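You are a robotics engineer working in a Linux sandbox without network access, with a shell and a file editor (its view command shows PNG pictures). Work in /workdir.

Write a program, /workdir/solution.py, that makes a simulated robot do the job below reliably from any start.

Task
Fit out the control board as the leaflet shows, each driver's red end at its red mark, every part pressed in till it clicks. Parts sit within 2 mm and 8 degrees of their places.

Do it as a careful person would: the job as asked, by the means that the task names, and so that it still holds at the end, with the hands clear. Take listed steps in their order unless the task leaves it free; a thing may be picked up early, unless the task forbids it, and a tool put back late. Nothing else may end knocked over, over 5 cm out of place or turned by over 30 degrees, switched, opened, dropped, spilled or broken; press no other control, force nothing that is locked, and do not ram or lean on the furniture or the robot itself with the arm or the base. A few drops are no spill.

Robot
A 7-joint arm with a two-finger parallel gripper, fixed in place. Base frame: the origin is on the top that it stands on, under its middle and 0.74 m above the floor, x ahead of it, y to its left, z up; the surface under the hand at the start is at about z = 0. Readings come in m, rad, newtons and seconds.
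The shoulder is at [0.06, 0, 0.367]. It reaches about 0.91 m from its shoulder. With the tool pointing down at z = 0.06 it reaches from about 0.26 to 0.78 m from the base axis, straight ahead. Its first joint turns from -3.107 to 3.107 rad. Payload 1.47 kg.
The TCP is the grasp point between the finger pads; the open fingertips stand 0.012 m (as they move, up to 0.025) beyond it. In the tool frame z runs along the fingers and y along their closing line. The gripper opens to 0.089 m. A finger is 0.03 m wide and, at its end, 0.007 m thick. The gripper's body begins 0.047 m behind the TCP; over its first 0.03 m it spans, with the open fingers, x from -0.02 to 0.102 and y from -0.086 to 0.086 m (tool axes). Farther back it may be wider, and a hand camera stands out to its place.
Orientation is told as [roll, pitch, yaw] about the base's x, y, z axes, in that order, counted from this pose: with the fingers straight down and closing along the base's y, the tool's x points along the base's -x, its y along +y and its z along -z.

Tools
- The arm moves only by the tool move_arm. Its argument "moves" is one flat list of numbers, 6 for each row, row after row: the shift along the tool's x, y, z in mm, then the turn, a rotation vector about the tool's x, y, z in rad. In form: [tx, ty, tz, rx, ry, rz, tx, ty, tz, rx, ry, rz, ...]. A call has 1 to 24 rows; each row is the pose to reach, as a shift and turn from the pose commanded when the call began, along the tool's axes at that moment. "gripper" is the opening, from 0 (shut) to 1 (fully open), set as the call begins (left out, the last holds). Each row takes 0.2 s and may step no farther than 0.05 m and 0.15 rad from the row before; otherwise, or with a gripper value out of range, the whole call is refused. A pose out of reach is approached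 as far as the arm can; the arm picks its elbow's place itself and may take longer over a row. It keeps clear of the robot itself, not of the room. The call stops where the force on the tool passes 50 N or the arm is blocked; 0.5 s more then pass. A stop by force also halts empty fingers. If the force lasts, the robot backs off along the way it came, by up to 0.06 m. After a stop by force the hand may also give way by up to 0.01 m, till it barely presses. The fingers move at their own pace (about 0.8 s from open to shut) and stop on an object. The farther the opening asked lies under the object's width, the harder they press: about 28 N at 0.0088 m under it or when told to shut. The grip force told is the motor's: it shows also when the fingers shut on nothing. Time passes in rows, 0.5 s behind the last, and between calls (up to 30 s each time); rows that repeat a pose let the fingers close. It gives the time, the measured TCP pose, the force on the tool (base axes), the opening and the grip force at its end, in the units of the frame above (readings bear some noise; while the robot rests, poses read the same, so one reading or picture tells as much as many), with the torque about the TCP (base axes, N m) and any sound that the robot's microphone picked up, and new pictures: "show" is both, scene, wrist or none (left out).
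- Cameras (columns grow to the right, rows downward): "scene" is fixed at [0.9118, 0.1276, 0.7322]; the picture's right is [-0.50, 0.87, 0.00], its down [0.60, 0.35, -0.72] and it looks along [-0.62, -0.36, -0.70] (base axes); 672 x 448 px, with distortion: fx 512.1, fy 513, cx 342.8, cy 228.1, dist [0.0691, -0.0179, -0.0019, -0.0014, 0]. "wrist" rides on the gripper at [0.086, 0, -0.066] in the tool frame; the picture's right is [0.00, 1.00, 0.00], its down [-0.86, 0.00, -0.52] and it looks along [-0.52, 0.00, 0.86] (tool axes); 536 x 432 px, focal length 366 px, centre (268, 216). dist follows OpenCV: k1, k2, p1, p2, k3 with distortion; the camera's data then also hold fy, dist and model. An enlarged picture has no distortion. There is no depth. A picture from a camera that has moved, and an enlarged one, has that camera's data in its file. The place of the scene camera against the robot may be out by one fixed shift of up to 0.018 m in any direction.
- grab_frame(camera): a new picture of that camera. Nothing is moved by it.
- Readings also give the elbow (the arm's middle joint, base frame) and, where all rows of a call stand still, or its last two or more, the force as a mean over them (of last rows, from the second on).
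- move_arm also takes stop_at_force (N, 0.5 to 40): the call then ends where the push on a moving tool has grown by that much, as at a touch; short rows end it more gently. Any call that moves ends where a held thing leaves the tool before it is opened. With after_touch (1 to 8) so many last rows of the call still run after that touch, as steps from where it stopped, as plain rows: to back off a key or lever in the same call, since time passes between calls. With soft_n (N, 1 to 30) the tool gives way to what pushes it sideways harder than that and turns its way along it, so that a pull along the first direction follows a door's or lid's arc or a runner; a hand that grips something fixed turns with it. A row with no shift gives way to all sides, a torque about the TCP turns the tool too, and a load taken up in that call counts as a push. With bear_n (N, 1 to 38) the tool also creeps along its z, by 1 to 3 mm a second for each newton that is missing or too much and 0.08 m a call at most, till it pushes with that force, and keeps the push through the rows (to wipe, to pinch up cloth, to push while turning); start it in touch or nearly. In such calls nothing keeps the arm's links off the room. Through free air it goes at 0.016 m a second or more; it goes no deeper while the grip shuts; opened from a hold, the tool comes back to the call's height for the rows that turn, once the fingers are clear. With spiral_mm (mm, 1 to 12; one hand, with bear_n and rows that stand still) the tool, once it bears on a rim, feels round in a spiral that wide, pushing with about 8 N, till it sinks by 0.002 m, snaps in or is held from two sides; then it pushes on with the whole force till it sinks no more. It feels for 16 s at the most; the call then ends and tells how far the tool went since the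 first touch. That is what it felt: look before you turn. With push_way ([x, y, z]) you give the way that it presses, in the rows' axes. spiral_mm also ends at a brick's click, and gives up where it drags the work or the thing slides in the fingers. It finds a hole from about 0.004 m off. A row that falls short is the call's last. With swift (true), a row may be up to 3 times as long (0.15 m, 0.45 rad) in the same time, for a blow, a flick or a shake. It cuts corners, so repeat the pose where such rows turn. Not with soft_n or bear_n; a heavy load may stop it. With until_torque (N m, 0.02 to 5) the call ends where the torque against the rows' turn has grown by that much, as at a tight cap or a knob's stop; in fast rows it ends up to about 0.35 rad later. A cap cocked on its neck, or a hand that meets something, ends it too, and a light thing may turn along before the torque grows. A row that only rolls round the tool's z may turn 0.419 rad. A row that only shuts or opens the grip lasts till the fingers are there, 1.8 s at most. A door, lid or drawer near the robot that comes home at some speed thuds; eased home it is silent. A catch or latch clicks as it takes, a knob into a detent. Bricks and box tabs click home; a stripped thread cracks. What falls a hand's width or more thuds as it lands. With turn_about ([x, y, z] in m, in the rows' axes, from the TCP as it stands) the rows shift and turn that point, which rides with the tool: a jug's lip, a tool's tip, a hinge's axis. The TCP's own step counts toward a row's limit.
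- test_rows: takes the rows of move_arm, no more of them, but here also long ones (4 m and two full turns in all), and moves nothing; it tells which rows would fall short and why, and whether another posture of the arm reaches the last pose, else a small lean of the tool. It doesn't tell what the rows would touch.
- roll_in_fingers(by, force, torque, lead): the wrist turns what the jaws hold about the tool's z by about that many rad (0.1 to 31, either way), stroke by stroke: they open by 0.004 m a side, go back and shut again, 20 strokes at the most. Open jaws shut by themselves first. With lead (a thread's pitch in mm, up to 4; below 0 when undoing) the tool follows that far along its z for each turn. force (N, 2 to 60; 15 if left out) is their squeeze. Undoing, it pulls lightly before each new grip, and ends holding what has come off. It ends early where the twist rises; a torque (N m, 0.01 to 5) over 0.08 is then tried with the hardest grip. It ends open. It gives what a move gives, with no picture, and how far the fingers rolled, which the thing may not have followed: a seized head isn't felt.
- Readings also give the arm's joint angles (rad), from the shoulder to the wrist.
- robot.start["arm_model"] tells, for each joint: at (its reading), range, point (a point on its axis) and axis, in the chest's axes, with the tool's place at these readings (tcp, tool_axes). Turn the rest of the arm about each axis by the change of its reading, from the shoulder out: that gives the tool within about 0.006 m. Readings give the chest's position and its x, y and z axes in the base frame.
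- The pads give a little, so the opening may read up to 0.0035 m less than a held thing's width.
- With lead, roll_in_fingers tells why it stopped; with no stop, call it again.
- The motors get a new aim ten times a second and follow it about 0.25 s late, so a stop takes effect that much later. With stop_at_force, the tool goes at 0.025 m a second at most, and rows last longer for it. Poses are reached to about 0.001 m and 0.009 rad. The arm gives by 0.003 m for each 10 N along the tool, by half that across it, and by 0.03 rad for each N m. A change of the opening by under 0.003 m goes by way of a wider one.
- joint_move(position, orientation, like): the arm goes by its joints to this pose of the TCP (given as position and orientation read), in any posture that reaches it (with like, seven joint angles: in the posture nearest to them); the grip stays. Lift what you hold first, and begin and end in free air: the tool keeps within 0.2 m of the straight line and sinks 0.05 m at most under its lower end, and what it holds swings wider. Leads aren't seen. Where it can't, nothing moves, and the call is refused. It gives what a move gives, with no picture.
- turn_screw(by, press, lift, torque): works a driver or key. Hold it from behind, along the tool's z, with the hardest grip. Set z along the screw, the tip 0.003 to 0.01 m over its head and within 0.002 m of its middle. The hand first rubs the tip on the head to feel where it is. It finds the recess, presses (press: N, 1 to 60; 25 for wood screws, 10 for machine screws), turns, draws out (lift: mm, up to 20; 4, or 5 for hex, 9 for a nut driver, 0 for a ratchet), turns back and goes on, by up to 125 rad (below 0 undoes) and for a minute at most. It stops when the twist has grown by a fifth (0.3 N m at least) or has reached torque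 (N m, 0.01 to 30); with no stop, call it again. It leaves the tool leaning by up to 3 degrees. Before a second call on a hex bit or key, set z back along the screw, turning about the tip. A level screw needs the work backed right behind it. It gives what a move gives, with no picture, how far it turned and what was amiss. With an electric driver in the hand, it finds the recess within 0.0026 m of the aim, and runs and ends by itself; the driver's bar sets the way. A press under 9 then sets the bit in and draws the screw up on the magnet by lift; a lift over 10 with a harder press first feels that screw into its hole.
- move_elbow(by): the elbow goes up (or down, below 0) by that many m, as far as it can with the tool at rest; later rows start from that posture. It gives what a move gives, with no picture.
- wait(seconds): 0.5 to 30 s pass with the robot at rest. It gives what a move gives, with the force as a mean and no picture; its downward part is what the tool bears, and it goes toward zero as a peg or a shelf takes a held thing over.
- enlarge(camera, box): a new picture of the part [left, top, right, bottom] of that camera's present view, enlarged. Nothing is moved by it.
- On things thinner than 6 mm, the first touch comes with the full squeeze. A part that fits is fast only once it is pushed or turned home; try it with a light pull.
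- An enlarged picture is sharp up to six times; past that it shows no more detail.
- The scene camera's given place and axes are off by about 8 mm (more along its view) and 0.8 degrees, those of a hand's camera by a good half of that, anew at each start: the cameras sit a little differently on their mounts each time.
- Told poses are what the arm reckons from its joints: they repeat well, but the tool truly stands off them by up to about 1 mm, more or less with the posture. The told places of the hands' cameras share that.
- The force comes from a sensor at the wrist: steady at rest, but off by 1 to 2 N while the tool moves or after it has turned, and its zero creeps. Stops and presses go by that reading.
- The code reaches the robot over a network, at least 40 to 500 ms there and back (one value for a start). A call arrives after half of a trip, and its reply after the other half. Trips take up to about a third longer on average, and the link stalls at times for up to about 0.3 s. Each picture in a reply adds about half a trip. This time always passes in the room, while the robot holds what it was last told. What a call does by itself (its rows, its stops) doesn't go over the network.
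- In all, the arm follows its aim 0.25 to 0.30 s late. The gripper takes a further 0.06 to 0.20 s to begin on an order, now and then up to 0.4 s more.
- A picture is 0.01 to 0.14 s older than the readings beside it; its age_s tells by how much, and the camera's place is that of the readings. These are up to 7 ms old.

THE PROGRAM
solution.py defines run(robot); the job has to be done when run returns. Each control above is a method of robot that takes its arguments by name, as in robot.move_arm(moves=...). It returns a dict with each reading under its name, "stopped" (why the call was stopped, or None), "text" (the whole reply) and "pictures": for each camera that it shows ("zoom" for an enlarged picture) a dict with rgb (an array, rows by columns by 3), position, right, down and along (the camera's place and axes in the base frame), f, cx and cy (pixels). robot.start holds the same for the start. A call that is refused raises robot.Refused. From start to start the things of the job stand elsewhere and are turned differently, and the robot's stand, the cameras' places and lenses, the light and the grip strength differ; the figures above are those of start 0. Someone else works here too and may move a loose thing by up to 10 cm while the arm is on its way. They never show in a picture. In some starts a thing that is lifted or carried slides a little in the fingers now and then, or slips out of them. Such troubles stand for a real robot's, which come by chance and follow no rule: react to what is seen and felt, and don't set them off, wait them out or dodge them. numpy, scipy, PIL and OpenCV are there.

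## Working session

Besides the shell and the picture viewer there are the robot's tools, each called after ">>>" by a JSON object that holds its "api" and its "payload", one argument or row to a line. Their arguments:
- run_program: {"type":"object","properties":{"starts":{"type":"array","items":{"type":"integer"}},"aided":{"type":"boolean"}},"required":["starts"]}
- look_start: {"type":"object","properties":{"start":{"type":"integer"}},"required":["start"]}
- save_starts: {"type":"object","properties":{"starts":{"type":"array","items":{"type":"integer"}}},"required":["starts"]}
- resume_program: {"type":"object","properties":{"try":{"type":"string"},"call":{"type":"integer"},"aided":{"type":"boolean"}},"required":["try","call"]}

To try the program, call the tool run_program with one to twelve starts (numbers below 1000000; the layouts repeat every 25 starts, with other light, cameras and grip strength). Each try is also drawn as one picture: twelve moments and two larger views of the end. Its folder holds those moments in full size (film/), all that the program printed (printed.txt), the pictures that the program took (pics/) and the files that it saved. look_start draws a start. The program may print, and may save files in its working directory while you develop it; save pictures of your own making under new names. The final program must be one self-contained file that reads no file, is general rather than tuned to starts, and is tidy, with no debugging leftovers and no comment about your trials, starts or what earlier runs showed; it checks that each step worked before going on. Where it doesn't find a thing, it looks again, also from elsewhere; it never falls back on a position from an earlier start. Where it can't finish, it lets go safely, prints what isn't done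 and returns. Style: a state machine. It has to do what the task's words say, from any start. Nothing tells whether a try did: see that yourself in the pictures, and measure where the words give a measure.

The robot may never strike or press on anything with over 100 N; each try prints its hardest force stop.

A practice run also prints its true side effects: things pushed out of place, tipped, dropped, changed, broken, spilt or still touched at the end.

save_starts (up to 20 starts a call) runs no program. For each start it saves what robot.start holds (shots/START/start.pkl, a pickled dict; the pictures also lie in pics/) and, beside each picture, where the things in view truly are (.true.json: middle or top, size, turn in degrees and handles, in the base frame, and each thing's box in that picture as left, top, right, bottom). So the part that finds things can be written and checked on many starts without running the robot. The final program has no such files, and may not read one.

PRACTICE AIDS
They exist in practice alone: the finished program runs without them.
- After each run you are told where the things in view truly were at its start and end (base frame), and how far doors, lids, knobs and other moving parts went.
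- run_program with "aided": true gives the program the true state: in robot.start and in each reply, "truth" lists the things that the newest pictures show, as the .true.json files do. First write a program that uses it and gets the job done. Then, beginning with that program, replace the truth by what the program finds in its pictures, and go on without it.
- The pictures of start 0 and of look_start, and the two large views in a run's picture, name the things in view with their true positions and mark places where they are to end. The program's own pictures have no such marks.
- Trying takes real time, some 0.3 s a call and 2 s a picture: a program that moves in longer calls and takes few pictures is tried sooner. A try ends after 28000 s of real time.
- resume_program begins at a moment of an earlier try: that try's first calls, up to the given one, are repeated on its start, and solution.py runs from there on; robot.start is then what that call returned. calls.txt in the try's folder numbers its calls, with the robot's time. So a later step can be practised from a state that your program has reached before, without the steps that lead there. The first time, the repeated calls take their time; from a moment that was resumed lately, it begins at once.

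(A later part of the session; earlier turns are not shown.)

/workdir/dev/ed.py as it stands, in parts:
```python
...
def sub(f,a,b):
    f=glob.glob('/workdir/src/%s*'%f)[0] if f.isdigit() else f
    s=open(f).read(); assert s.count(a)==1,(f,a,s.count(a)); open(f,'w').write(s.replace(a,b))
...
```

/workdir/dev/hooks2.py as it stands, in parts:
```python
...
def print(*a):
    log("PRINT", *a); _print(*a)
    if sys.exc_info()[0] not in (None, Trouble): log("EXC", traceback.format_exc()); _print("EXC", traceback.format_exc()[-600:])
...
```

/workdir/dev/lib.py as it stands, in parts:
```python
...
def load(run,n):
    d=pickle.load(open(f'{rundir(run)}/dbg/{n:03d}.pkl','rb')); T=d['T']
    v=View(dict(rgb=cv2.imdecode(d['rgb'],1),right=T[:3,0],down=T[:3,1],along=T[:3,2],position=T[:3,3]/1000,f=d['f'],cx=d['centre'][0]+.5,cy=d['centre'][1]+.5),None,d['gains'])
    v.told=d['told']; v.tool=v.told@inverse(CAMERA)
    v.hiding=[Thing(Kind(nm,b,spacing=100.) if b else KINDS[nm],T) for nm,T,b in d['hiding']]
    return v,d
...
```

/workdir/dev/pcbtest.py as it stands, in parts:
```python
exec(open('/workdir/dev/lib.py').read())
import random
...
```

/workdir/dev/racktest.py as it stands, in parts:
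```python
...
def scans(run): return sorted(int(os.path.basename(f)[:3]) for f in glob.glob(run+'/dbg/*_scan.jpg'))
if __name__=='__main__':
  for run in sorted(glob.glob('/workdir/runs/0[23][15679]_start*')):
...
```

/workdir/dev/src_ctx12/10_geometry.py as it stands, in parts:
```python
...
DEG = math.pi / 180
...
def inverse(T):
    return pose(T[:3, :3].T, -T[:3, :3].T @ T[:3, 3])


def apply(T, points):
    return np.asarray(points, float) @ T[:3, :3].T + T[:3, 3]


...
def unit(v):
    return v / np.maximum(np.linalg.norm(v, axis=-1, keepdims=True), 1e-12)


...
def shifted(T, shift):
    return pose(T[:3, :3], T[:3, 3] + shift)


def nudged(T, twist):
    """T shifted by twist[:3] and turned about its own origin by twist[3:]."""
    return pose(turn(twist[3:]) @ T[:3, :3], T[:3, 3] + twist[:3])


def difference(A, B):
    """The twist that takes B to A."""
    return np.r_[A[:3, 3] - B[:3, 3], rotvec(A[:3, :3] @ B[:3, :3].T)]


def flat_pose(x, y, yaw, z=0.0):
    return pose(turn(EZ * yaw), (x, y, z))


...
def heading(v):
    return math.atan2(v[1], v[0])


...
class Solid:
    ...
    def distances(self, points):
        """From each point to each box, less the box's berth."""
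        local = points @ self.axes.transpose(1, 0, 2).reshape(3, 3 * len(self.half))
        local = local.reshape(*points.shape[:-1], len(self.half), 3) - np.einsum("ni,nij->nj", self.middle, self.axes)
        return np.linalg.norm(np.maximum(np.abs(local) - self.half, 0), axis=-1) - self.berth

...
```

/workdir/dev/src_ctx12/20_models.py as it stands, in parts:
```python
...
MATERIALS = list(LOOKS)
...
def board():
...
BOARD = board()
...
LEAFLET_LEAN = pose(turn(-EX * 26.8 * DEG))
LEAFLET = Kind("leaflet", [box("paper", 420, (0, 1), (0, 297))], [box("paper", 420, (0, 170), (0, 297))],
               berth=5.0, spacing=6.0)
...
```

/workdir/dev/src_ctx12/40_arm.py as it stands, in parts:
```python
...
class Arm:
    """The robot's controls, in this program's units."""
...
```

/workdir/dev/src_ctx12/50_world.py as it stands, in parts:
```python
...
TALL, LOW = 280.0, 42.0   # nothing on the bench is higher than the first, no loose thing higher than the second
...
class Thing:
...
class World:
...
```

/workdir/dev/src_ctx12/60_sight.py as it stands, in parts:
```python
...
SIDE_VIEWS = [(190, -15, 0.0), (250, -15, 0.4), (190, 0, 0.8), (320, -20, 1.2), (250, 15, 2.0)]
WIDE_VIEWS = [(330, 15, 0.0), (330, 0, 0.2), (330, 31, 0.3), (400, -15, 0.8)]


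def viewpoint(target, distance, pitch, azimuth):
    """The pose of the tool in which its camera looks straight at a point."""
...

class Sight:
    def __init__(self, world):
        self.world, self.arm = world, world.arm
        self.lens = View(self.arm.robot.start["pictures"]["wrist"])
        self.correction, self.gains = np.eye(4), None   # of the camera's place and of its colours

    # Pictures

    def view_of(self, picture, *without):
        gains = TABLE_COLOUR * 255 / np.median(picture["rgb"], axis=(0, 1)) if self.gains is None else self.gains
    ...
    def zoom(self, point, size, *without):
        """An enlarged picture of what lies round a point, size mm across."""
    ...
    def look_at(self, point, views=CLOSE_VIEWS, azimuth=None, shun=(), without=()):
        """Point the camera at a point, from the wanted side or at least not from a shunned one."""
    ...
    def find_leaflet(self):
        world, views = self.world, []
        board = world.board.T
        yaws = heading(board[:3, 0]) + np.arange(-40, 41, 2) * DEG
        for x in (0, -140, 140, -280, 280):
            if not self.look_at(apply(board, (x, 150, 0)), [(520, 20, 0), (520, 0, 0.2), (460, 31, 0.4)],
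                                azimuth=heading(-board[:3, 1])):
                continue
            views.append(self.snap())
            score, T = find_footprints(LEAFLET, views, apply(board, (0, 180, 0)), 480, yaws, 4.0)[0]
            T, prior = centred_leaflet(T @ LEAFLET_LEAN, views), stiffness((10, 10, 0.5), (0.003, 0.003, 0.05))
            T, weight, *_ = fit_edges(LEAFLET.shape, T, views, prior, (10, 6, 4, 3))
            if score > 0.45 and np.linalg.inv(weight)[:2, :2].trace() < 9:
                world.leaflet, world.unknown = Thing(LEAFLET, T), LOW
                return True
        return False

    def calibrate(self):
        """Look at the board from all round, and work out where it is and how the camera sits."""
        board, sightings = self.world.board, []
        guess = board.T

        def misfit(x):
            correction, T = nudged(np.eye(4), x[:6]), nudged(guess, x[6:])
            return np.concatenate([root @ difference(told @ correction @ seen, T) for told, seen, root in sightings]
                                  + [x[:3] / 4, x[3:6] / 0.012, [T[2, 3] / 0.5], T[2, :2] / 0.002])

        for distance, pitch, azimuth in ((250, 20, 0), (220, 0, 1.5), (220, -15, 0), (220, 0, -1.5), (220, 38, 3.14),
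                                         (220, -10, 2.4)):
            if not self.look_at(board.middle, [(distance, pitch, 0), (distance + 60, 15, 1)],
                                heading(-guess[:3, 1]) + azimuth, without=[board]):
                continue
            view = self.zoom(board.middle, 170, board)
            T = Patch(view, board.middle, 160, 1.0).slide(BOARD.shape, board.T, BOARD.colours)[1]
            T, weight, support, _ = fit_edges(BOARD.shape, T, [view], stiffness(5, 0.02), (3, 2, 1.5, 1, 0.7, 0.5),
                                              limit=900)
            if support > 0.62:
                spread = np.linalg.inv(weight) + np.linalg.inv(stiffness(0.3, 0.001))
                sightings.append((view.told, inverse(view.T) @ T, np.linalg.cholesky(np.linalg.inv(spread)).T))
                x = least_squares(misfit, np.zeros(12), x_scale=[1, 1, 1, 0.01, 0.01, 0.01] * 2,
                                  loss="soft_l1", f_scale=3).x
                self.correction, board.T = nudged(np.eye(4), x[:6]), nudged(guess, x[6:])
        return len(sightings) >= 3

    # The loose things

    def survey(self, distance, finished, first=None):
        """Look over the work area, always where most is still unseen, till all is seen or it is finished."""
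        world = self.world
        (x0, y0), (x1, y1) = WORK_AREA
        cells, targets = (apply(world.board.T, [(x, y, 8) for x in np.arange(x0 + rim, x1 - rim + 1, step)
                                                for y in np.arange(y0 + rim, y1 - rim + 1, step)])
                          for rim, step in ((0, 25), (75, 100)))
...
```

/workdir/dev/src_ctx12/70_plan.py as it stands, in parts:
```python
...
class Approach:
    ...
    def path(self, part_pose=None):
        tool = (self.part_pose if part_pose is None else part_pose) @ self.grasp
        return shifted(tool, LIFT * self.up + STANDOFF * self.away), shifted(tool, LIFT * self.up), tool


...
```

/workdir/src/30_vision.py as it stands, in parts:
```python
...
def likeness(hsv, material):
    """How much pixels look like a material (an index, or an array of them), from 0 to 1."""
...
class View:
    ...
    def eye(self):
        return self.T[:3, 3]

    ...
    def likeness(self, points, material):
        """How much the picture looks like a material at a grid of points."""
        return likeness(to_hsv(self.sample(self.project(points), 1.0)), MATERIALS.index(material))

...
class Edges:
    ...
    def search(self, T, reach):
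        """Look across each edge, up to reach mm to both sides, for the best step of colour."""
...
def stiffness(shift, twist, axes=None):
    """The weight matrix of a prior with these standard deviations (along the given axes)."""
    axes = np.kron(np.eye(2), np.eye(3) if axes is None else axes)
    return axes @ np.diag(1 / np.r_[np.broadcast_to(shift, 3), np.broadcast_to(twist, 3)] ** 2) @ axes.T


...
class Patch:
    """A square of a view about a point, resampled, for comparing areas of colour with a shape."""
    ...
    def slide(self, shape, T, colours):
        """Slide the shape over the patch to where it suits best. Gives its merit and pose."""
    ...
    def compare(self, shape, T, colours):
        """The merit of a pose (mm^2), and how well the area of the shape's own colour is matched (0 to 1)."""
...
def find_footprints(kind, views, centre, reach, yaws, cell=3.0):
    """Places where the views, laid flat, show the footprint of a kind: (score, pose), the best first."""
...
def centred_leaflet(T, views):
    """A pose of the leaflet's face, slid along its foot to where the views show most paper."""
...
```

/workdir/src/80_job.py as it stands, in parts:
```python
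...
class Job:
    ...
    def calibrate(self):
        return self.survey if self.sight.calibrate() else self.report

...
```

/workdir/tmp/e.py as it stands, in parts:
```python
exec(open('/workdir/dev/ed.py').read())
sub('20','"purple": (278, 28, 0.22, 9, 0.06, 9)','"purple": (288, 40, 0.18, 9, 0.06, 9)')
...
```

```bash
cd /workdir; cp dev/final_v1.py solution.py; grep -h "HARD\|LOAD" runs/043*/log.txt | cut -c1-200 | head; sed -n 1,75p runs/043_start119/log.txt | cut -c1-190; grep "==" runs/043_start119/log.txt | awk '{print $3,$4}' | uniq -c | head -40
```

```text
  621    LOAD press t482 [403.5 -15.8  50.6] F [-4.4  0.1 14.4] 
  814    LOAD press t659 [379.1 -50.7  51.3] F [-4.8  1.6 22.9] 
  603    LOAD press t466 [ 510.2 -121.    48.6] F [-5.9  1.1 18. ] 
  713    LOAD press t563 [486.7 -96.   51.6] F [-4.7 -0.6 15.4] 
  782    LOAD press t626 [ 486.1 -155.6   50.4] F [-6.4  2.9 14. ] heard: snap
  784    LOAD press t627 [ 486.1 -155.6   50.3] F [-8.4  3.9 19.5] 
  840    LOAD press t682 [ 509.2 -178.8   48.4] F [-5.1 -0.1 14.9] heard: snap
  841    LOAD press t683 [ 509.2 -178.8   48.4] F [-6.3  0.3 17.8] 
  946    LOAD press t790 [ 536.9 -205.    46.2] F [-7.3  3.3 15.8] 
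 1003    LOAD press t843 [ 556.6 -189.    60.8] F [-3.9  1.6 14.9] 
    2    footprints board [0.31, 0.17, 0.16, 0.12, 0.12, 0.12]
    5    footprints board [0.41, 0.21, 0.15, 0.15, 0.15, 0.15]
    6    boardfit [273.48 334.11 -15.45] yaw 89.52 tilt [ 3.03 -1.1 ] s 0.53
    6    boardfit [273.46 334.11 -15.39] yaw -90.51 tilt [-2.6  -5.95] s 0.87
    7 board (273.0 334.2 0.0) yaw -90.5 tilt 0.0 gains [1.23 1.25 1.25]
   11    footprints leaflet [0.79, 0.62, 0.57, 0.53, 0.52, 0.42]
   11    leaffit [468.51 288.81   0.06] s 0.50 1.0855574284389444
   11 leaflet ('(468.5 288.8 0.1) yaw -92.4 tilt 26.9', array([564.93, 284.81,  -0.1 ]))
   12    swing True [ 1.1  -0.    0.    2.62 -0.73  0.47  1.75] got [ 0.75 -0.01  0.35  2.62 -0.73  0.47  1.75] F [ 0.2  0.  -1.1]
   13    boardfit [369.8  279.32 -20.67] yaw -90.48 tilt [-1.24  1.63] s 0.38
   17    boardfit [273.94 353.61 -12.8 ] yaw -90.35 tilt [1.32 5.72] s 0.52
   20    boardfit [343.19 384.41 -72.35] yaw -90.80 tilt [ 2.71 -2.56] s 0.29
   24    boardfit [265.47 310.3  -12.83] yaw -90.32 tilt [ 4.18 -9.87] s 0.67
   29    boardfit [278.04 332.29  -6.2 ] yaw -90.25 tilt [6.02 1.77] s 0.84
   34    boardfit [268.9  310.63   4.73] yaw -90.10 tilt [0.68 2.78] s 0.85
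   34 calib True (276.2 315.3 -7.0) yaw -90.1 tilt 0.1 [-9.45  5.6  -2.69 -2.32 -5.41 -8.49]
   38    footprints rack [0.9, 0.81, 0.12, 0.12, 0.12, 0.12]
   48   #3 id stick mid [409.2 483.2  15.4] yaw -83 tilt 0 q 0.78 s 0.82 (free 0.78 0.82 low -6.6) FREE d 418 9.6s
   57   #4 id extruder driver mid [ 96.2 378.2  -0.3] yaw 24 tilt 1 q 0.85 s 0.88 (free 0.85 0.88 low -11.9) FREE d 428 9.1s
   80   #5 id extruder driver mid [170.7 622.5  -1.3] yaw 58 tilt 0 q 0.89 s 0.83 (free 0.89 0.83 low -12.9) FREE d 394 23.3s
  106   #6 id wide plug mid [228.3 375.1  17.1] yaw -91 tilt 168 q 0.67 s 0.71 (free 0.67 0.71 low 4.8) FREE d 387 26.1s
  118   #7 id axis driver mid [355.4 354.4  -0.4] yaw -30 tilt 1 q 0.81 s 0.89 (free 0.81 0.89 low -12.0) FREE d 439 12.0s
  122   #8 id axis driver mid [124.  610.4  -1. ] yaw 13 tilt 0 q 0.83 s 0.85 (free 0.83 0.85 low -12.7) FREE d 400 3.7s
  125   #9 id axis driver mid [332.6 460.4  -1.1] yaw -78 tilt 0 q 0.85 s 0.87 (free 0.85 0.87 low -12.7) FREE d 402 2.7s
  141   #10 id STRAY wide plug mid [234.9 295.6   2.7] yaw 91 tilt 91 q 0.81 s 0.85 (free 0.81 0.85 low -11.3) FREE d 440 16.4s
  170   #11 id wide plug mid [225.  322.   32.2] yaw -90 tilt 89 q 0.60 s 0.71 (free 0.60 0.71 low 24.5) FREE d 400 28.3s
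  202   #12 id yellow fuse mid [249.1 352.4  30.7] yaw -65 tilt 117 q 0.67 s 0.74 (free 0.67 0.74 low 17.6) FREE d 388 32.2s
  225   #13 id yellow fuse mid [272.  307.3  35.5] yaw 115 tilt 122 q 0.67 s 0.63 (free 0.67 0.63 low 22.1) FREE d 409 23.5s
  250   #14 id yellow fuse mid [272.2 289.4  34.3] yaw 115 tilt 56 q 0.69 s 0.72 (free 0.69 0.72 low 23.1) FREE d 420 24.2s
  267   #15 id STRAY red fuse mid [303.9 381.6  22.7] yaw -28 tilt 97 q 0.69 s 0.57 (free 0.69 0.57 low 11.7) FREE d 391 16.9s
  288   #16 id STRAY red fuse mid [302.8 274.4  27.1] yaw 103 tilt 135 q 0.67 s 0.50 (free 0.67 0.50 low 13.4) FREE d 438 21.6s
  313   #17 id STRAY red fuse mid [303.8 354.   22.9] yaw 105 tilt 130 q 0.67 s 0.52 (free 0.67 0.52 low 9.3) FREE d 401 24.4s
  335   #18 id STRAY red fuse mid [304.  333.5  22.5] yaw 104 tilt 50 q 0.62 s 0.54 (free 0.62 0.54 low 11.2) FREE d 412 22.4s
  354   #19 id STRAY red fuse mid [302.3 302.7  27.9] yaw 115 tilt 111 q 0.66 s 0.51 (free 0.66 0.51 low 15.3) FREE d 423 19.2s
  366   #20 id STRAY yellow fuse mid [227.3 373.5   9.4] yaw 90 tilt 0 q 0.00 s 0.95 (free 0.00 0.56 low 10.5) rest d 400 11.2s
  375   #21 id STRAY axis driver mid [274.8 316.7   3.2] yaw 0 tilt 94 q 0.38 s 0.59 (free 0.38 0.59 low -8.0) FREE d 434 9.7s
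  386   #22 id STRAY axis driver mid [271.8 334.8  20.7] yaw -168 tilt 59 q 0.37 s 0.40 (free 0.37 0.40 low 6.7) FREE d 407 10.9s
  393   #23 id STRAY axis driver mid [274.7 354.1  24.7] yaw 17 tilt 111 q 0.33 s 0.28 (free 0.33 0.28 low 15.4) FREE d 396 7.0s
  402   #24 id STRAY axis driver mid [275.3 325.9  -0.4] yaw -180 tilt 64 q 0.31 s 0.50 (free 0.31 0.50 low -14.6) FREE d 430 8.7s
  411   #25 id STRAY axis driver mid [271.2 356.9  29.4] yaw -21 tilt 107 q 0.35 s 0.33 (free 0.35 0.33 low 18.2) FREE d 389 8.4s
  421   #26 id STRAY axis driver mid [271.5 374.1   1.9] yaw 86 tilt 26 q 0.27 s 0.55 (free 0.27 0.55 low -12.5) FREE d 412 10.5s
  421 #27 scan: loose 11 racks 2 strays 13
  428    footprints rack [0.76, 0.45, 0.19, 0.16, 0.13, 0.12]
  431   #28 id relay mid [449.   12.3   0.9] yaw 45 tilt 0 q 0.93 s 0.92 (free 0.93 0.92 low -10.8) FREE d 384 3.2s
  436   #29 id red fuse mid [278.7 110.5  -5.2] yaw 64 tilt 90 q 0.90 s 0.88 (free 0.90 0.88 low -8.1) FREE d 403 4.1s
  436 #30 scan: loose 13 racks 4 strays 13
  439    footprints rack [0.9, 0.87, 0.18, 0.17, 0.17, 0.13]
  458   #31 id STRAY relay mid [399.1 770.2  12. ] yaw -29 tilt 21 q 0.51 s 0.36 (free 0.51 0.36 low -1.4) FREE d 465 17.9s
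  468   #32 id STRAY axis driver mid [255.2 747.4  14.7] yaw -95 tilt 22 q 0.44 s 0.11 (free 0.44 0.11 low 0.2) FREE d 464 9.7s
  480   #33 id STRAY narrow plug mid [297.7 392.7 -20.6] yaw 90 tilt 144 q 0.16 s 0.94 (free 0.16 0.94 low -34.2) FREE d 402 12.6s
  498   #34 id red fuse mid [314.9 371.3  46.8] yaw -107 tilt 62 q 0.68 s 0.71 (free 0.68 0.71 low 36.1) FREE d 343 17.5s
  521   #35 id STRAY red fuse mid [310.  384.7  25.1] yaw -14 tilt 89 q 0.59 s 0.58 (free 0.59 0.58 low 15.3) FREE d 360 22.8s
  521 #36 scan: loose 14 racks 4 strays 17
  529    footprints rack [0.62, 0.36, 0.15, 0.14, 0.13, 0.13]
  532   #37 id narrow plug mid [146.5 166.3   2.5] yaw -35 tilt 0 q 0.93 s 0.89 (free 0.93 0.89 low -7.5) FREE d 449 2.7s
  534   #38 id narrow plug mid [168.5 206.5   3.7] yaw -9 tilt 1 q 0.94 s 0.93 (free 0.94 0.93 low -6.4) FREE d 424 2.1s
  537   #39 id axis driver mid [356.5 350.3   5.4] yaw -30 tilt 0 q 0.85 s 0.89 (free 0.85 0.89 low -6.2) FREE d 437 2.8s
  558   #40 id yellow fuse mid [228.7 353.9  40.9] yaw 163 tilt 96 q 0.65 s 0.69 (free 0.65 0.69 low 30.5) FREE d 332 20.7s
  558 #41 scan: loose 13 racks 4 strays 3
  566    footprints rack [0.36, 0.13, 0.13, 0.13, 0.12, 0.12]
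  567 #42 scan: loose 12 racks 4 strays 3
  569    footprints rack [0.8, 0.25, 0.23, 0.12, 0.12, 0.12]
  577   #43 id STRAY axis driver mid [265.6 372.4  22.9] yaw -23 tilt 89 q 0.00 s 0.41 (free 0.00 0.41 low 10.3) FREE d 498 6.6s
  577 #44 scan: loose 12 racks 4 strays 5
  580    footprints rack [0.64, 0.27, 0.2, 0.15, 0.13, 0.13]
  583   #45 id wide plug mid [446.4 235.    3.5] yaw -129 tilt 1 q 0.89 s 0.85 (free 0.89 0.85 low -6.6) FREE d 412 2.5s
  587   #46 id yellow fuse mid [405.3 198.3   2. ] yaw 90 tilt 86 q 0.85 s 0.78 (free 0.87 0.80 low -1.4) rest d 409 3.7s
  590   #47 id stick mid [420.2 484.   26.9] yaw -78 tilt 0 q 0.77 s 0.79 (free 0.78 0.76 low -4.6) rest d 353 2.6s
  592   #48 id axis driver mid [348.  463.2   6.1] yaw -78 tilt 0 q 0.86 s 0.84 (free 0.86 0.84 low -5.4) FREE d 324 2.2s
  594   #49 id axis driver mid [370.8 357.2   6.4] yaw -30 tilt 1 q 0.82 s 0.88 (free 0.82 0.88 low -5.2) FREE d 334 2.5s
  608   #50 id yellow fuse mid [265.6 346.2  17.6] yaw -92 tilt 24 q 0.66 s 0.72 (free 0.66 0.72 low 7.6) FREE d 288 13.5s
  627   #51 id yellow fuse mid [290.7 297.7  16.6] yaw 83 tilt 34 q 0.66 s 0.70 (free 0.66 0.70 low 6.0) FREE d 309 18.5s
  641   #52 id STRAY axis driver mid [295.1 323.4   5.6] yaw 153 tilt 69 q 0.35 s 0.26 (free 0.35 0.26 low -9.1) FREE d 310 14.3s
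  651   #53 id STRAY axis driver mid [268.2 375.4  20.6] yaw -0 tilt 136 q 0.00 s 0.57 (free 0.00 0.57 low 5.4) FREE d 273 10.2s
  668   #54 id STRAY yellow fuse mid [284.4 274.9  34.7] yaw 107 tilt 115 q 0.58 s 0.52 (free 0.58 0.52 low 21.7) FREE d 298 16.4s
      1 MAKE_OUT X
      1 INSPECT X
      1 RAKE X
      1 RECOVER X
      1 MAKE_OUT X
     28 INSPECT X
      1 GIVE_UP X
      2 INSPECT Y
      1 REACH Y
      2 INSPECT Y
      1 REACH Y
      2 INSPECT Y
      1 REACH Y
      1 INSPECT Y
      1 REACH Y
      2 INSPECT Y
      1 REACH Y
      2 INSPECT Y
      1 MAKE_OUT Y
      1 INSPECT Y
      1 REACH Y
      1 INSPECT Y
      1 REACH Y
      2 INSPECT Y
      1 REACH Y
      1 INSPECT Y
      1 REACH Y
      1 INSPECT Y
      1 REACH Y
      2 INSPECT Y
      1 REACH Y
      1 INSPECT Y
      1 REACH Y
      9 INSPECT Y
      1 GIVE_UP Y
      1 INSPECT Z
      1 REACH Z
      1 INSPECT Z
      1 MAKE_OUT Z
      2 INSPECT Z
```

```bash
cd /workdir; sed -n 232,312p src/30_vision.py; ls runs/043_start119/pics | grep png | head -14 | tr '\n' ' '; python3 - <<'EOF'
import cv2,glob,numpy as np
P=sorted(glob.glob('/workdir/runs/043_start119/pics/0[0-3]?_zoom.png'))[:7]
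ims=[]
for p in P[1:]:
    a=cv2.imread(p); o=np.zeros((432,536,3),'u1'); o[:a.shape[0],:a.shape[1]]=a[:432,:536]; ims.append(o)
cv2.imwrite('/workdir/tmp/a.png',np.vstack([np.hstack(ims[:3]),np.hstack(ims[3:6])])); print(P)
EOF
for f in runs/0[234]*/log.txt; do grep -m1 -B6 " calib " $f | awk -v f=$f '/boardfit/{s=s" "$NF} END{print f, s}'; done | awk '{m=1; for(i=2;i<=NF;i++) if($i<m)m=$i; if (m<0.76) print}'
```

```text
    def gain(self, material, colours):
        """What each cell speaks for showing this material rather than the background."""
        key = (material, colours)
        if key not in self.maps:
            claimed = np.max([self.likeness(c) for c in colours], axis=0)
            own = self.likeness(material)
            if COLOURED[material]:
                gain = own + claimed * self.novel - 1
            elif MATERIALS[material] == "metal":
                gain = 0 * own
            else:
                gain = 0.3 * (own * (1 - claimed) * (1 + self.novel) - 1)
            self.maps[key] = (gain * self.usable).astype(np.float32)
        return self.maps[key]

    def slide(self, shape, T, colours):
        """Slide the shape over the patch to where it suits best. Gives its merit and pose."""
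        window, labels = self.draw(shape, T)
        total = sum(cv2.matchTemplate(self.gain(m, colours), (labels == m).astype(np.float32), cv2.TM_CCORR)
                    for m in set(shape.material))
        _, merit, _, (x, y) = cv2.minMaxLoc(total)
        shift = self.view.T[:3, :2] @ [x - window[1].start, y - window[0].start] * self.cell
        return merit * self.cell ** 2, shifted(T, shift)

    def compare(self, shape, T, colours):
        """The merit of a pose (mm^2), and how well the area of the shape's own colour is matched (0 to 1)."""
        window, labels = self.draw(shape, T)
        merit = sum(self.gain(m, colours)[window][labels == m].sum() for m in set(shape.material))
        own = ((labels == colours[0]) & self.usable[window]).astype(np.uint8)
        near = cv2.dilate(np.pad(own, 6), np.ones((13, 13), np.uint8)) > 0
        seen = self.likeness(colours[0]) * self.usable
        beyond = np.pad(seen * self.novel, 6)[window[0].start:window[0].stop + 12, window[1].start:window[1].stop + 12]
        excess = (beyond * near * np.pad(labels == 0, 6, constant_values=True)).sum()
        return merit * self.cell ** 2, (seen[window] * own).sum() / max(own.sum() + excess, 50 / self.cell ** 2)


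def find_footprints(kind, views, centre, reach, yaws, cell=3.0):
    """Places where the views, laid flat, show the footprint of a kind: (score, pose), the best first."""
    material, level, granted, rectangles = FOOTPRINTS[kind]
    steps = np.arange(-reach, reach + 1, cell)
    grid = np.stack([*np.meshgrid(steps + centre[0], steps + centre[1]), np.full((len(steps),) * 2, level)], -1)
    total, count = np.zeros((2, len(steps), len(steps)), np.float32)
    for view in views:
        seen = view.sees(view.on_level(view.project(grid), 0), 2)
        total += seen * view.likeness(grid, material)
        count += seen
    evidence = 2 * np.where(count > 0, total / np.maximum(count, 1), np.float32(granted)) - 1
    spans = [(weight, *box(material, x, y, 0)[1:3]) for weight, x, y in rectangles]
    size = round(max(np.linalg.norm(np.maximum(np.abs(lo), np.abs(hi))) for _, lo, hi in spans) / cell)
    offsets = np.stack(np.meshgrid(*[np.arange(-size, size + 1) * cell] * 2), -1)
    scores = []
    for yaw in yaws:
        local = offsets @ turn(EZ * yaw)[:2, :2]
        template = sum(weight * ramp(np.minimum(local - lo[:2], hi[:2] - local).min(-1), cell)
                       for weight, lo, hi in spans)
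        template /= np.abs(template).sum()
        scores.append(cv2.filter2D(evidence, -1, template.astype(np.float32), borderType=cv2.BORDER_REPLICATE))
    best, which = np.max(scores, 0), np.argmax(scores, 0)
    peaks = np.argwhere(best >= cv2.dilate(best, np.ones((9, 9), np.uint8)))
    peaks = sorted(map(tuple, peaks), key=lambda p: -best[p])[:12]
    return [(best[p], flat_pose(*grid[p][:2], yaws[which[p]])) for p in peaks]


def centred_leaflet(T, views):
    """A pose of the leaflet's face, slid along its foot to where the views show most paper."""
    x, z = np.meshgrid(np.arange(-500, 501, 2.0), np.arange(6, 60, 4.0))
    grid = apply(T, np.stack([x, 0 * x, z], -1))
    evidence = sum(view.sees(grid, 2) * (view.likeness(grid, "paper") - 0.4) for view in views).sum(0)
    width = round(LEAFLET.shape.high[0])
    return shifted(T, T[:3, 0] * x[0, np.convolve(evidence, np.ones(width), "same").argmax()])


def distinct(candidates, count, apart):
    """The best poses among these (merit, pose) whose orientations lie apart."""
    kept = []
    for _, T in sorted(candidates, key=lambda c: -c[0]):
        if len(kept) < count and all(np.sum(T[:3, :3] * other[:3, :3]) < 1 + 2 * math.cos(apart) for other in kept):
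            kept.append(T)
    return kept


000_scene.png 000_wrist.png 003_wrist.png 004_zoom.png 007_wrist.png 009_zoom.png 012_zoom.png 014_zoom.png 017_zoom.png 020_zoom.png 022_zoom.png 025_wrist.png 026_zoom.png 027_zoom.png ['/workdir/runs/043_start119/pics/004_zoom.png', '/workdir/runs/043_start119/pics/009_zoom.png', '/workdir/runs/043_start119/pics/012_zoom.png', '/workdir/runs/043_start119/pics/014_zoom.png', '/workdir/runs/043_start119/pics/017_zoom.png', '/workdir/runs/043_start119/pics/020_zoom.png', '/workdir/runs/043_start119/pics/022_zoom.png']
runs/022_start10/log.txt  0.87 0.86 0.26 0.86 0.84 0.87
runs/022_start22/log.txt  0.85 0.84 0.27 0.85 0.84 0.85
runs/022_start23/log.txt  0.85 0.89 0.30 0.89 0.85 0.89
runs/023_start12/log.txt  0.85 0.83 0.24 0.85 0.81 0.85
runs/024_start10/log.txt  0.86 0.86 0.28 0.86 0.84 0.87
runs/024_start12/log.txt  0.84 0.83 0.24 0.85 0.81 0.85
runs/024_start23/log.txt  0.85 0.88 0.34 0.88 0.85 0.89
runs/025_start47/log.txt  0.82 0.80 0.24 0.81 0.81 0.81
runs/027_start40/log.txt  0.85 0.84 0.30 0.85 0.85 0.86
runs/033_start87/log.txt  0.85 0.84 0.36 0.85 0.83 0.86
runs/035_start98/log.txt  0.85 0.85 0.40 0.86 0.84 0.85
runs/043_start119/log.txt  0.38 0.52 0.29 0.67 0.84 0.85
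```

View /workdir/tmp/a.png

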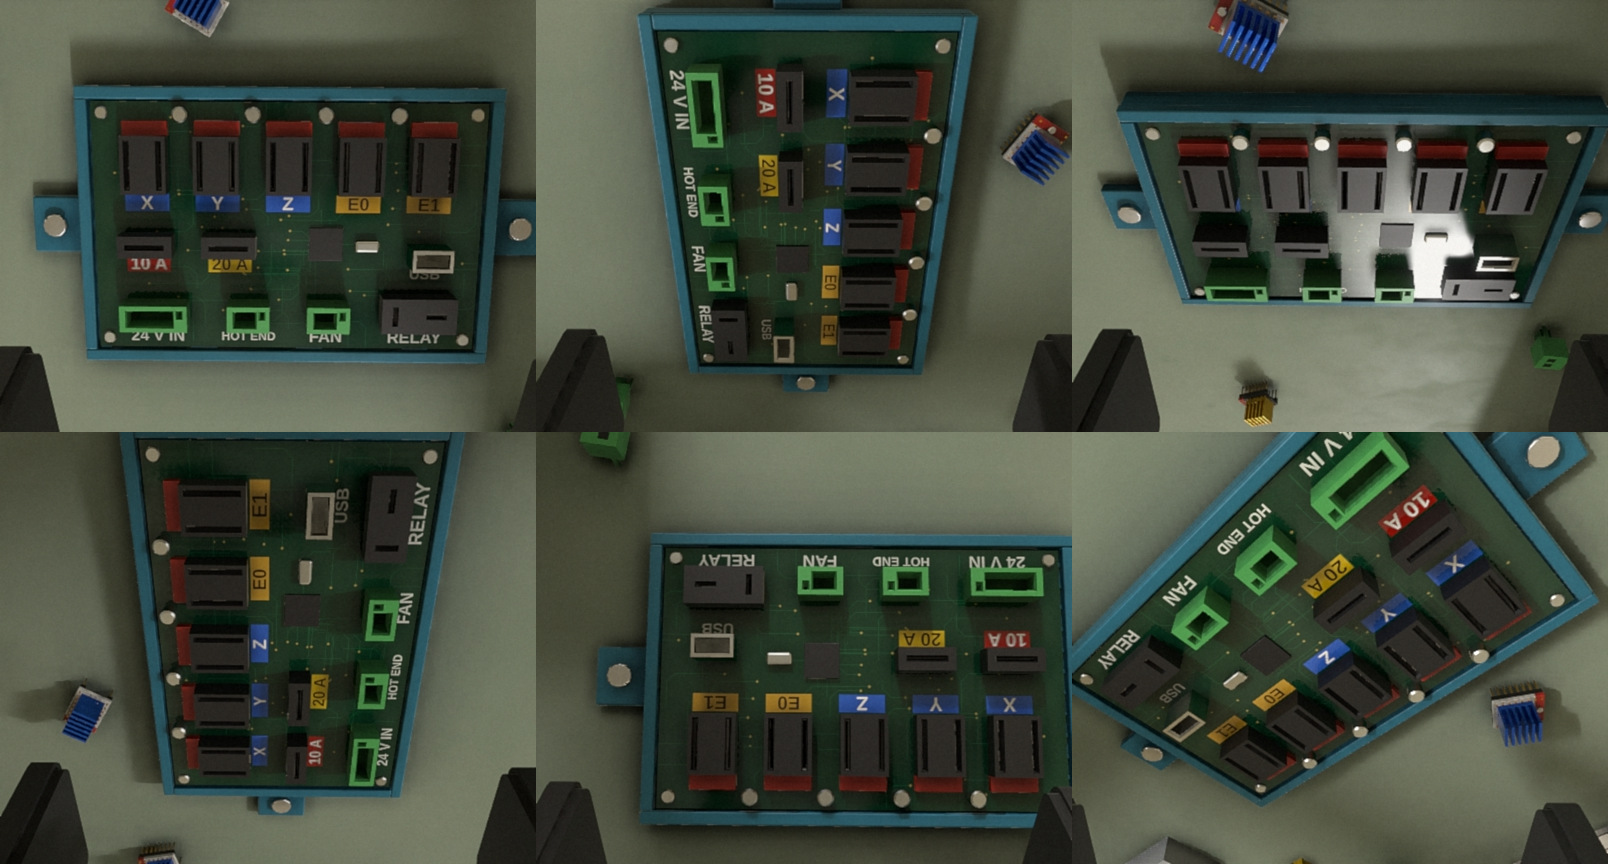

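```bash
cd /workdir; cat > dev/caltest.py <<'EOF'
exec(open('/workdir/dev/lib.py').read())
import re
START=pickle.load(open('/workdir/shots/0/start.pkl','rb'))
def pic(p):
    d=json.load(open(p[:-3]+'json')); d['rgb']=cv2.imread(p)[:,:,::-1].copy(); return d
class R: start=START
def setup(run):
    P=sorted(glob.glob(run+'/pics/*_zoom.png'),key=lambda p:(int(os.path.basename(p).split('_')[0][:4]) if os.path.basename(p).split('_')[0].isdigit() else 1e9))
    log=open((run if os.path.exists(run+'/log.txt') else run.replace('040','043'))+'/log.txt').read()
    m=re.search(r'board \((\S+) (\S+) \S+\) yaw (\S+) tilt \S+ gains \[(.*?)\]',log)
    w=World(Arm(R())); s=Sight(w); s.gains=np.array(m.group(4).split(),float)
    w.board=Thing(BOARD,flat_pose(float(m.group(1)),float(m.group(2)),float(m.group(3))*DEG))
    n=len(re.findall('boardfit',log[log.index('leaflet ('):log.index(' calib ')]))
    it=iter(P[1:1+n]); nxt=[None]
    def look(*a,**k): nxt[0]=next(it,None); return nxt[0] is not None
    s.look_at=look; s.zoom=lambda point,size,*without: s.view_of(pic(nxt[0]),*without)
    return s,w,re.search(r'calib .*',log).group(0)
FITS=[]; _f=fit_edges
def fit_edges(*a,**k):
    r=_f(*a,**k); FITS.append(r); return r
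if __name__=='__main__':
  for pat in sys.argv[1:]:
    for run in sorted(glob.glob('/workdir/runs/'+pat)):
        try: s,w,old=setup(run)
        except Exception as e: print(run,'skip',e); continue
        FITS.clear(); t=time.time(); ok=s.calibrate()
        print(os.path.basename(run),ok,w.board.T[:3,3].round(1),(difference(s.correction,np.eye(4))*[1,1,1,1e3,1e3,1e3]).round(1),'s',' '.join('%.2f'%f[2] for f in FITS),'%.0fs'%(time.time()-t),getattr(s,'misses',''),flush=True)
EOF
cat > tmp/t.py <<'EOF'
__name__='x'
exec(open('/workdir/dev/caltest.py').read())
s,w,old=setup('/workdir/runs/043_start119'); ims=[]
for k in range(6):
    s.look_at(); v=s.zoom(0,0,w.board); p=Patch(v,w.board.middle,160,1.0)
    T=p.slide(BOARD.shape,w.board.T,BOARD.colours)[1]
    F=find_footprints(BOARD,[v],w.board.middle,120,[heading(w.board.T[:3,0])])[0]
    print(k,T[:3,3],'foot',F[0],F[1][:3,3],[round(_f(BOARD.shape,S,[v],stiffness(5,.02),(3,2,1.5,1,.7,.5),limit=900)[2],2) for S in (T,w.board.T,F[1])])
    if k in(0,3): ims+=[cv2.resize(np.uint8(255*p.likeness(MATERIALS.index(m))),(321,321)) for m in('pcb','teal','green')]
cv2.imwrite('tmp/a.png',np.vstack([np.hstack(ims[:3]),np.hstack(ims[3:])]))
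EOF
export OMP_NUM_THREADS=1 OPENBLAS_NUM_THREADS=1; python3 tmp/t.py & python3 dev/caltest.py 043_start119 040_start119 043_start118; wait
```

```text
043_start119 True [276.2 315.3  -7. ] [-9.5  5.6 -2.7 -2.4 -5.4 -8.4] s 0.37 0.51 0.28 0.67 0.83 0.85 3s 
0 [370.13 280.2  -19.15] foot 0.3902959 [267.  322.2   0. ] [np.float64(0.37), np.float64(0.34), np.float64(0.77)]
1 [274.05 355.56 -12.98] foot 0.30621588 [270.  325.2   0. ] [np.float64(0.51), np.float64(0.51), np.float64(0.44)]
2 [343.05 384.32 -72.68] foot 0.30156794 [270.  325.2   0. ] [np.float64(0.28), np.float64(0.42), np.float64(0.51)]
3 [265.01 310.19 -14.41] foot 0.30752116 [267.  328.2   0. ] [np.float64(0.67), np.float64(0.34), np.float64(0.85)]
4 [365.37 389.02 -11.69] foot 0.32706112 [276.  337.2   0. ] [np.float64(0.29), np.float64(0.84), np.float64(0.4)]
5 [280.68 358.94 -10.67] foot 0.36451656 [273.  325.2   0. ] [np.float64(0.49), np.float64(0.5), np.float64(0.46)]
040_start119 True [270.1 330.6  -1.1] [ -3.   -2.  -14.8  -2.4  -3.1  -9.5] s 0.38 0.64 0.24 0.85 0.85 0.86 3s 
043_start118 True [416.5 -35.4  -0.3] [-1.  -4.5  6.3  3.2 -9.8 -5.5] s 0.86 0.86 0.86 0.87 0.82 0.87 2s 
```

View /workdir/tmp/a.png

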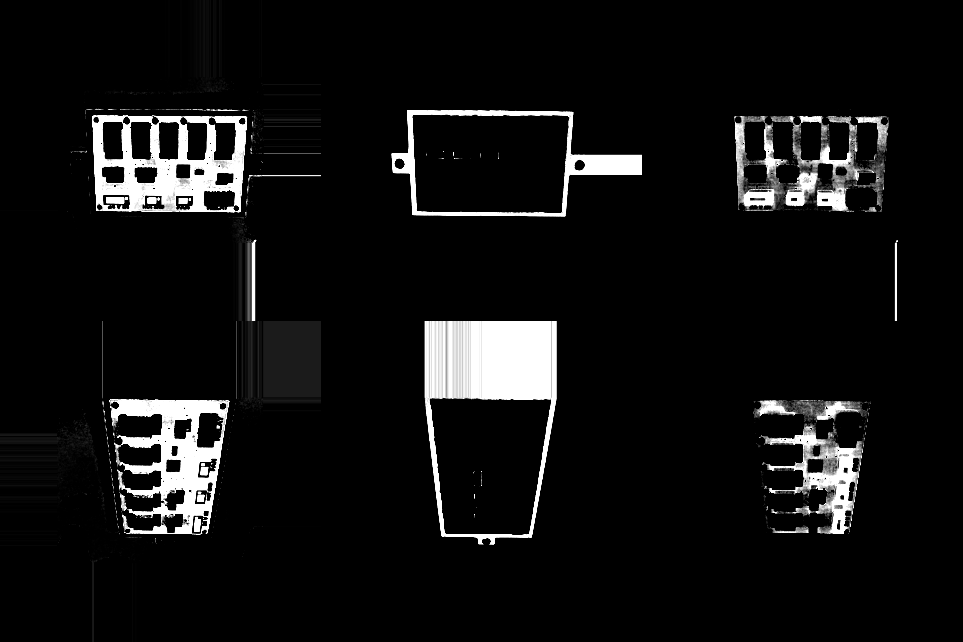

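```bash
cd /workdir; cat > tmp/t.py <<'EOF'
__name__='x'
exec(open('/workdir/dev/caltest.py').read())
for run in ('043_start119','043_start118'):
  s,w,old=setup('/workdir/runs/'+run); print(run, old, [json.load(open(p))['f'] for p in sorted(glob.glob('/workdir/runs/'+run+'/pics/000_wrist.json'))])
  for k in range(6):
    s.look_at(); v=s.zoom(0,0,w.board); p=Patch(v,w.board.middle,160,1.0); ray=unit(w.board.middle-v.eye)
    print(k,'here %.0f'%p.compare(BOARD.shape,w.board.T,BOARD.colours)[0],[(d,round(m),T[:3,3].round().tolist(),round(float(_f(BOARD.shape,T,[v],stiffness(5,.02),(3,2,1.5,1,.7,.5),limit=900)[2]),2)) for d in (-15,0,15) for m,T in [p.slide(BOARD.shape,shifted(w.board.T,d*ray),BOARD.colours)]])
EOF
export OMP_NUM_THREADS=1 OPENBLAS_NUM_THREADS=1; python3 tmp/t.py; grep -h " calib " runs/*/log.txt | sed 's/.*\[//; s/\]//' | python3 -c "
import sys,numpy as np
a=np.array([l.split() for l in sys.stdin],float); print(len(a),'sd',a.std(0).round(1),'max',abs(a).max(0))"; grep -h " calib " runs/*/log.txt | awk '{print $6}' | tr -d ')' | sort -n | sed -n '1,4p;$p' | tr '\n' ' '
```

```text
043_start119 calib True (276.2 315.3 -7.0) yaw -90.1 tilt 0.1 [-9.45  5.6  -2.69 -2.32 -5.41 -8.49] [365.5]
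0 here -4458 [(-15, -2198, [178.0, 381.0, 34.0], 0.22), (0, -1382, [370.0, 280.0, -19.0], 0.37), (15, 3053, [265.0, 326.0, -14.0], 0.87)]
1 here -2276 [(-15, -2080, [270.0, 360.0, 2.0], 0.4), (0, -251, [274.0, 356.0, -13.0], 0.51), (15, 1335, [274.0, 322.0, -10.0], 0.85)]
2 here -5687 [(-15, -1701, [350.0, 375.0, -59.0], 0.3), (0, -1159, [343.0, 384.0, -73.0], 0.28), (15, -262, [259.0, 326.0, -7.0], 0.87)]
3 here -3490 [(-15, -2289, [272.0, 319.0, 8.0], 0.37), (0, 166, [265.0, 310.0, -14.0], 0.67), (15, 2450, [266.0, 340.0, -14.0], 0.85)]
4 here -1892 [(-15, -1004, [368.0, 379.0, 3.0], 0.33), (0, -619, [365.0, 389.0, -12.0], 0.29), (15, 3024, [271.0, 334.0, -15.0], 0.84)]
5 here -1030 [(-15, -1609, [278.0, 368.0, 2.0], 0.4), (0, -83, [281.0, 359.0, -11.0], 0.49), (15, 2786, [280.0, 325.0, -10.0], 0.85)]
043_start118 calib True (416.5 -35.4 -0.3) yaw -45.2 tilt 0.1 [-0.99 -4.47  6.25  3.18 -9.81 -5.42] [365.5]
0 here -3647 [(-15, -214, [418.0, -40.0, 17.0], 0.86), (0, 3796, [415.0, -41.0, 2.0], 0.86), (15, -161, [411.0, -41.0, -13.0], 0.36)]
1 here 643 [(-15, 952, [416.0, -31.0, 12.0], 0.86), (0, 1258, [425.0, -38.0, 1.0], 0.86), (15, -944, [433.0, -40.0, -12.0], 0.38)]
2 here -6151 [(-15, -1531, [441.0, 41.0, -47.0], 0.42), (0, -842, [418.0, -38.0, 7.0], 0.86), (15, -453, [509.0, -33.0, -86.0], 0.35)]
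3 here -4251 [(-15, 93, [432.0, -57.0, 5.0], 0.68), (0, 1961, [412.0, -36.0, 6.0], 0.87), (15, 210, [408.0, -27.0, -7.0], 0.48)]
4 here -644 [(-15, -227, [419.0, -28.0, 15.0], 0.82), (0, 2840, [419.0, -29.0, -0.0], 0.82), (15, -611, [420.0, -28.0, -15.0], 0.4)]
5 here 1023 [(-15, 3573, [414.0, -33.0, 11.0], 0.87), (0, 1783, [424.0, -32.0, -1.0], 0.87), (15, -195, [425.0, -29.0, -20.0], 0.38)]
120 sd [2.8 2.7 5.8 4.8 4.6 4.6] max [ 9.45  7.63 18.   15.61 10.37 15.31]
-7.0 -1.1 -1.0 -1.0 0.4 
```

```bash
cd /workdir; grep -n "^class View" -A24 src/30_vision.py; python3 - <<'EOF'
exec(open('/workdir/dev/ed.py').read())
s=open('/workdir/src/60_sight.py').read()
a=s.index("    def calibrate(self):"); b=s.index("    # The loose things")
new='''    def sight_board(self):
        """The board's pose in the camera's frame, the root of its weight, and its support. The camera may sit
        well off along its line of sight, so the board is sought at several distances."""
        board, prior = self.world.board, stiffness(5, 0.02)
        view = self.zoom(board.middle, 170, board)
        patch, ray = Patch(view, board.middle, 160, 1.0), unit(board.middle - view.eye)
        starts = [patch.slide(BOARD.shape, shifted(board.T, d * ray), BOARD.colours)[1] for d in range(-24, 25, 12)]
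        T = max((fit_edges(BOARD.shape, T, [view], prior, (3, 2, 1.5, 1), limit=400) for T in starts + [board.T]),
                key=lambda fit: fit[2])[0]
        T, weight, support, _ = fit_edges(BOARD.shape, T, [view], prior, (1.5, 1, 0.7, 0.5), limit=900)
        spread = np.linalg.inv(weight) + np.linalg.inv(stiffness(0.3, 0.001))
        return view.told, inverse(view.T) @ T, np.linalg.cholesky(np.linalg.inv(spread)).T, support

    def calibrate(self):
        """Look at the board from all round, and work out where it is and how the camera sits."""
        board, leaflet, sightings = self.world.board, self.world.leaflet, []
        guess = board.T

        def misfit(x):
            correction, T = nudged(np.eye(4), x[:6]), nudged(guess, x[6:])
            return np.concatenate([root @ difference(told @ correction @ seen, T) for told, seen, root, _ in sightings]
                                  + [x[:3] / (4, 4, 7), x[3:6] / 0.012, [T[2, 3] / 0.5], T[2, :2] / 0.002])

        for distance, pitch, azimuth in BOARD_VIEWS:
            if len(sightings) < 6 and self.look_at(board.middle, [(distance, pitch, 0), (distance + 60, 15, 1)],
                                                   heading(-guess[:3, 1]) + azimuth, without=[board]):
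                sightings.append(self.sight_board())
                enough = max(0.74, *(sighting[3] for sighting in sightings)) - 0.12
                sightings[:] = [sighting for sighting in sightings if sighting[3] > enough]
                x = least_squares(misfit, np.zeros(12), x_scale=[1, 1, 1, 0.01, 0.01, 0.01] * 2,
                                  loss="soft_l1", f_scale=3).x
                self.correction, board.T = nudged(np.eye(4), x[:6]), nudged(guess, x[6:])
        for view in leaflet.views:
            view.T = view.told @ self.correction
        leaflet.T = fit_leaflet(leaflet.T, leaflet.views)[0]
        return len(sightings) >= 3

'''
open('/workdir/src/60_sight.py','w').write(s[:a]+new+s[b:])
sub('60', """WIDE_VIEWS = [(330, 15, 0.0), (330, 0, 0.2), (330, 31, 0.3), (400, -15, 0.8)]
""", """WIDE_VIEWS = [(330, 15, 0.0), (330, 0, 0.2), (330, 31, 0.3), (400, -15, 0.8)]
BOARD_VIEWS = [(250, 20, 0), (220, 0, 1.5), (220, -15, 0), (220, 0, -1.5), (220, 38, 3.14), (220, -10, 2.4),
               (250, 10, 0.8), (250, 10, -0.8), (250, 20, -2.4)]   # distance, pitch in degrees, side
""")
sub('60', """            T, prior = centred_leaflet(T @ LEAFLET_LEAN, views), stiffness((10, 10, 0.5), (0.003, 0.003, 0.05))
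            T, weight, *_ = fit_edges(LEAFLET.shape, T, views, prior, (10, 6, 4, 3))
""", """            T, weight = fit_leaflet(T @ LEAFLET_LEAN, views)
""")
sub('60', """                world.leaflet, world.unknown = Thing(LEAFLET, T), LOW
""", """                world.leaflet, world.unknown = Thing(LEAFLET, T), LOW
                world.leaflet.views = views
""")
sub('60', """class Sight:
""", '''def fit_leaflet(T, views):
    """The pose of the leaflet's face that suits the views, and its weight."""
    prior = stiffness((10, 10, 0.5), (0.003, 0.003, 0.05))
    return fit_edges(LEAFLET.shape, centred_leaflet(T, views), views, prior, (10, 6, 4, 3))[:2]


class Sight:
''')
sub('60', '''"""The board's pose in the camera's frame, the root of its weight, and its support. The camera may sit
        well off along its line of sight, so the board is sought at several distances."""''', '''"""The camera's told pose, the board's pose in the camera's frame, the root of its weight, and its support.
        The camera may sit well off along its line of sight, so the board is sought at several distances."""''')
c=open('/workdir/dev/caltest.py').read()
c=c.replace("    n=len(re.findall('boardfit',log[", """    m=re.search(r"leaflet \\('\\((\\S+) (\\S+) (\\S+)\\) yaw (\\S+)",log); L=log[log.index('board ('):log.index('leaflet (')].count('leaffit')
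    W=sorted(p for p in glob.glob(run+'/pics/0[0-9][0-9]_wrist.png') if p>P[0])[:L]
    views=[s.view_of(pic(p),w.board) for p in W]
    w.leaflet=Thing(LEAFLET,flat_pose(float(m.group(1)),float(m.group(2)),float(m.group(4))*DEG)@LEAFLET_LEAN); w.leaflet.views=views; s.before=w.leaflet.T
    n=len(re.findall('boardfit',log[""")
c=c.replace("' '.join('%.2f'%f[2] for f in FITS)","' '.join('%.2f'%f[2] for f in FITS[6::7])").replace("getattr(s,'misses','')","'| old',old[11:].replace('yaw','').split('tilt')[0],'| leaf',*[apply(T@inverse(LEAFLET_LEAN),(0,96.5,0))[:2].round(1) for T in (s.before,w.leaflet.T)]")
open('/workdir/dev/caltest.py','w').write(c)
EOF
export OMP_NUM_THREADS=1 OPENBLAS_NUM_THREADS=1; python3 dev/caltest.py 043_start119 040_start119 043_start118 035_start98 033_start87
```

```text
36:class View:
37-    """A picture with the pose of its camera (x right, y down, z ahead)."""
38-
39-    def __init__(self, picture, correction=None, gains=1.0):
40-        self.rgb, self.gains = picture["rgb"], gains
41-        self.height, self.width = self.rgb.shape[:2]
42-        u, _, vt = np.linalg.svd(np.column_stack([picture[k] for k in ("right", "down", "along")]))
43-        self.told = pose(u @ vt, 1000 * np.asarray(picture["position"]))
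44-        self.T = self.told if correction is None else self.told @ correction
45-        self.f, self.centre = picture["f"], np.array([picture["cx"], picture["cy"]]) - 0.5
46-        self.tool = self.told @ inverse(CAMERA)
47-        self.hiding = []   # known things that may hide others
48-        self.blurred = {}
49-
50-    @property
51-    def eye(self):
52-        return self.T[:3, 3]
53-
54-    def image(self, blur=0.7):
55-        if blur not in self.blurred:
56-            self.blurred[blur] = cv2.GaussianBlur(self.rgb * np.float32(self.gains / 255), (0, 0), blur)
57-        return self.blurred[blur]
58-
59-    def sample(self, uv, blur=0.7):
60-        uv = uv.astype(np.float32)
043_start119 True [269.7 330.   -1.3] [ -3.   -2.6 -15.   -2.1  -4.4  -9.3] s 0.87 0.85 0.87 0.85 0.84 0.85 4s | old (276.2 315.3 -7.0)  -90.1  | leaf [564.9 284.8] [568.2 297.4]
040_start119 True [269.7 330.   -1.2] [ -3.1  -2.5 -15.   -2.1  -3.9  -9. ] s 0.86 0.84 0.87 0.84 0.85 0.86 6s | old (276.2 315.3 -7.0)  -90.1  | leaf [564.9 284.8] [568.2 297.1]
043_start118 True [416.5 -35.4  -0.3] [-1.  -4.5  6.3  3.2 -9.8 -5.5] s 0.86 0.86 0.86 0.86 0.82 0.87 7s | old (416.5 -35.4 -0.3)  -45.2  | leaf [662.3 103.4] [661.  113.5]
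035_start98 True [ 169.8 -420.1   -0.6] [-0.6 -0.2 -4.2 -1.3 -3.2 -2.2] s 0.85 0.85 0.86 0.86 0.84 0.85 6s | old (169.8 -420.2 -0.6)  -89.9  | leaf [ 462.7 -416. ] [ 462.4 -412.8]
033_start87 True [452.8 -70.9  -0.6] [-3.5 -0.6 -2.7 -3.9  0.5 -6. ] s 0.85 0.84 0.86 0.85 0.83 0.86 5s | old (452.8 -70.9 -0.5)  -44.8  | leaf [684.8  96.1] [681.1  98.4]
```

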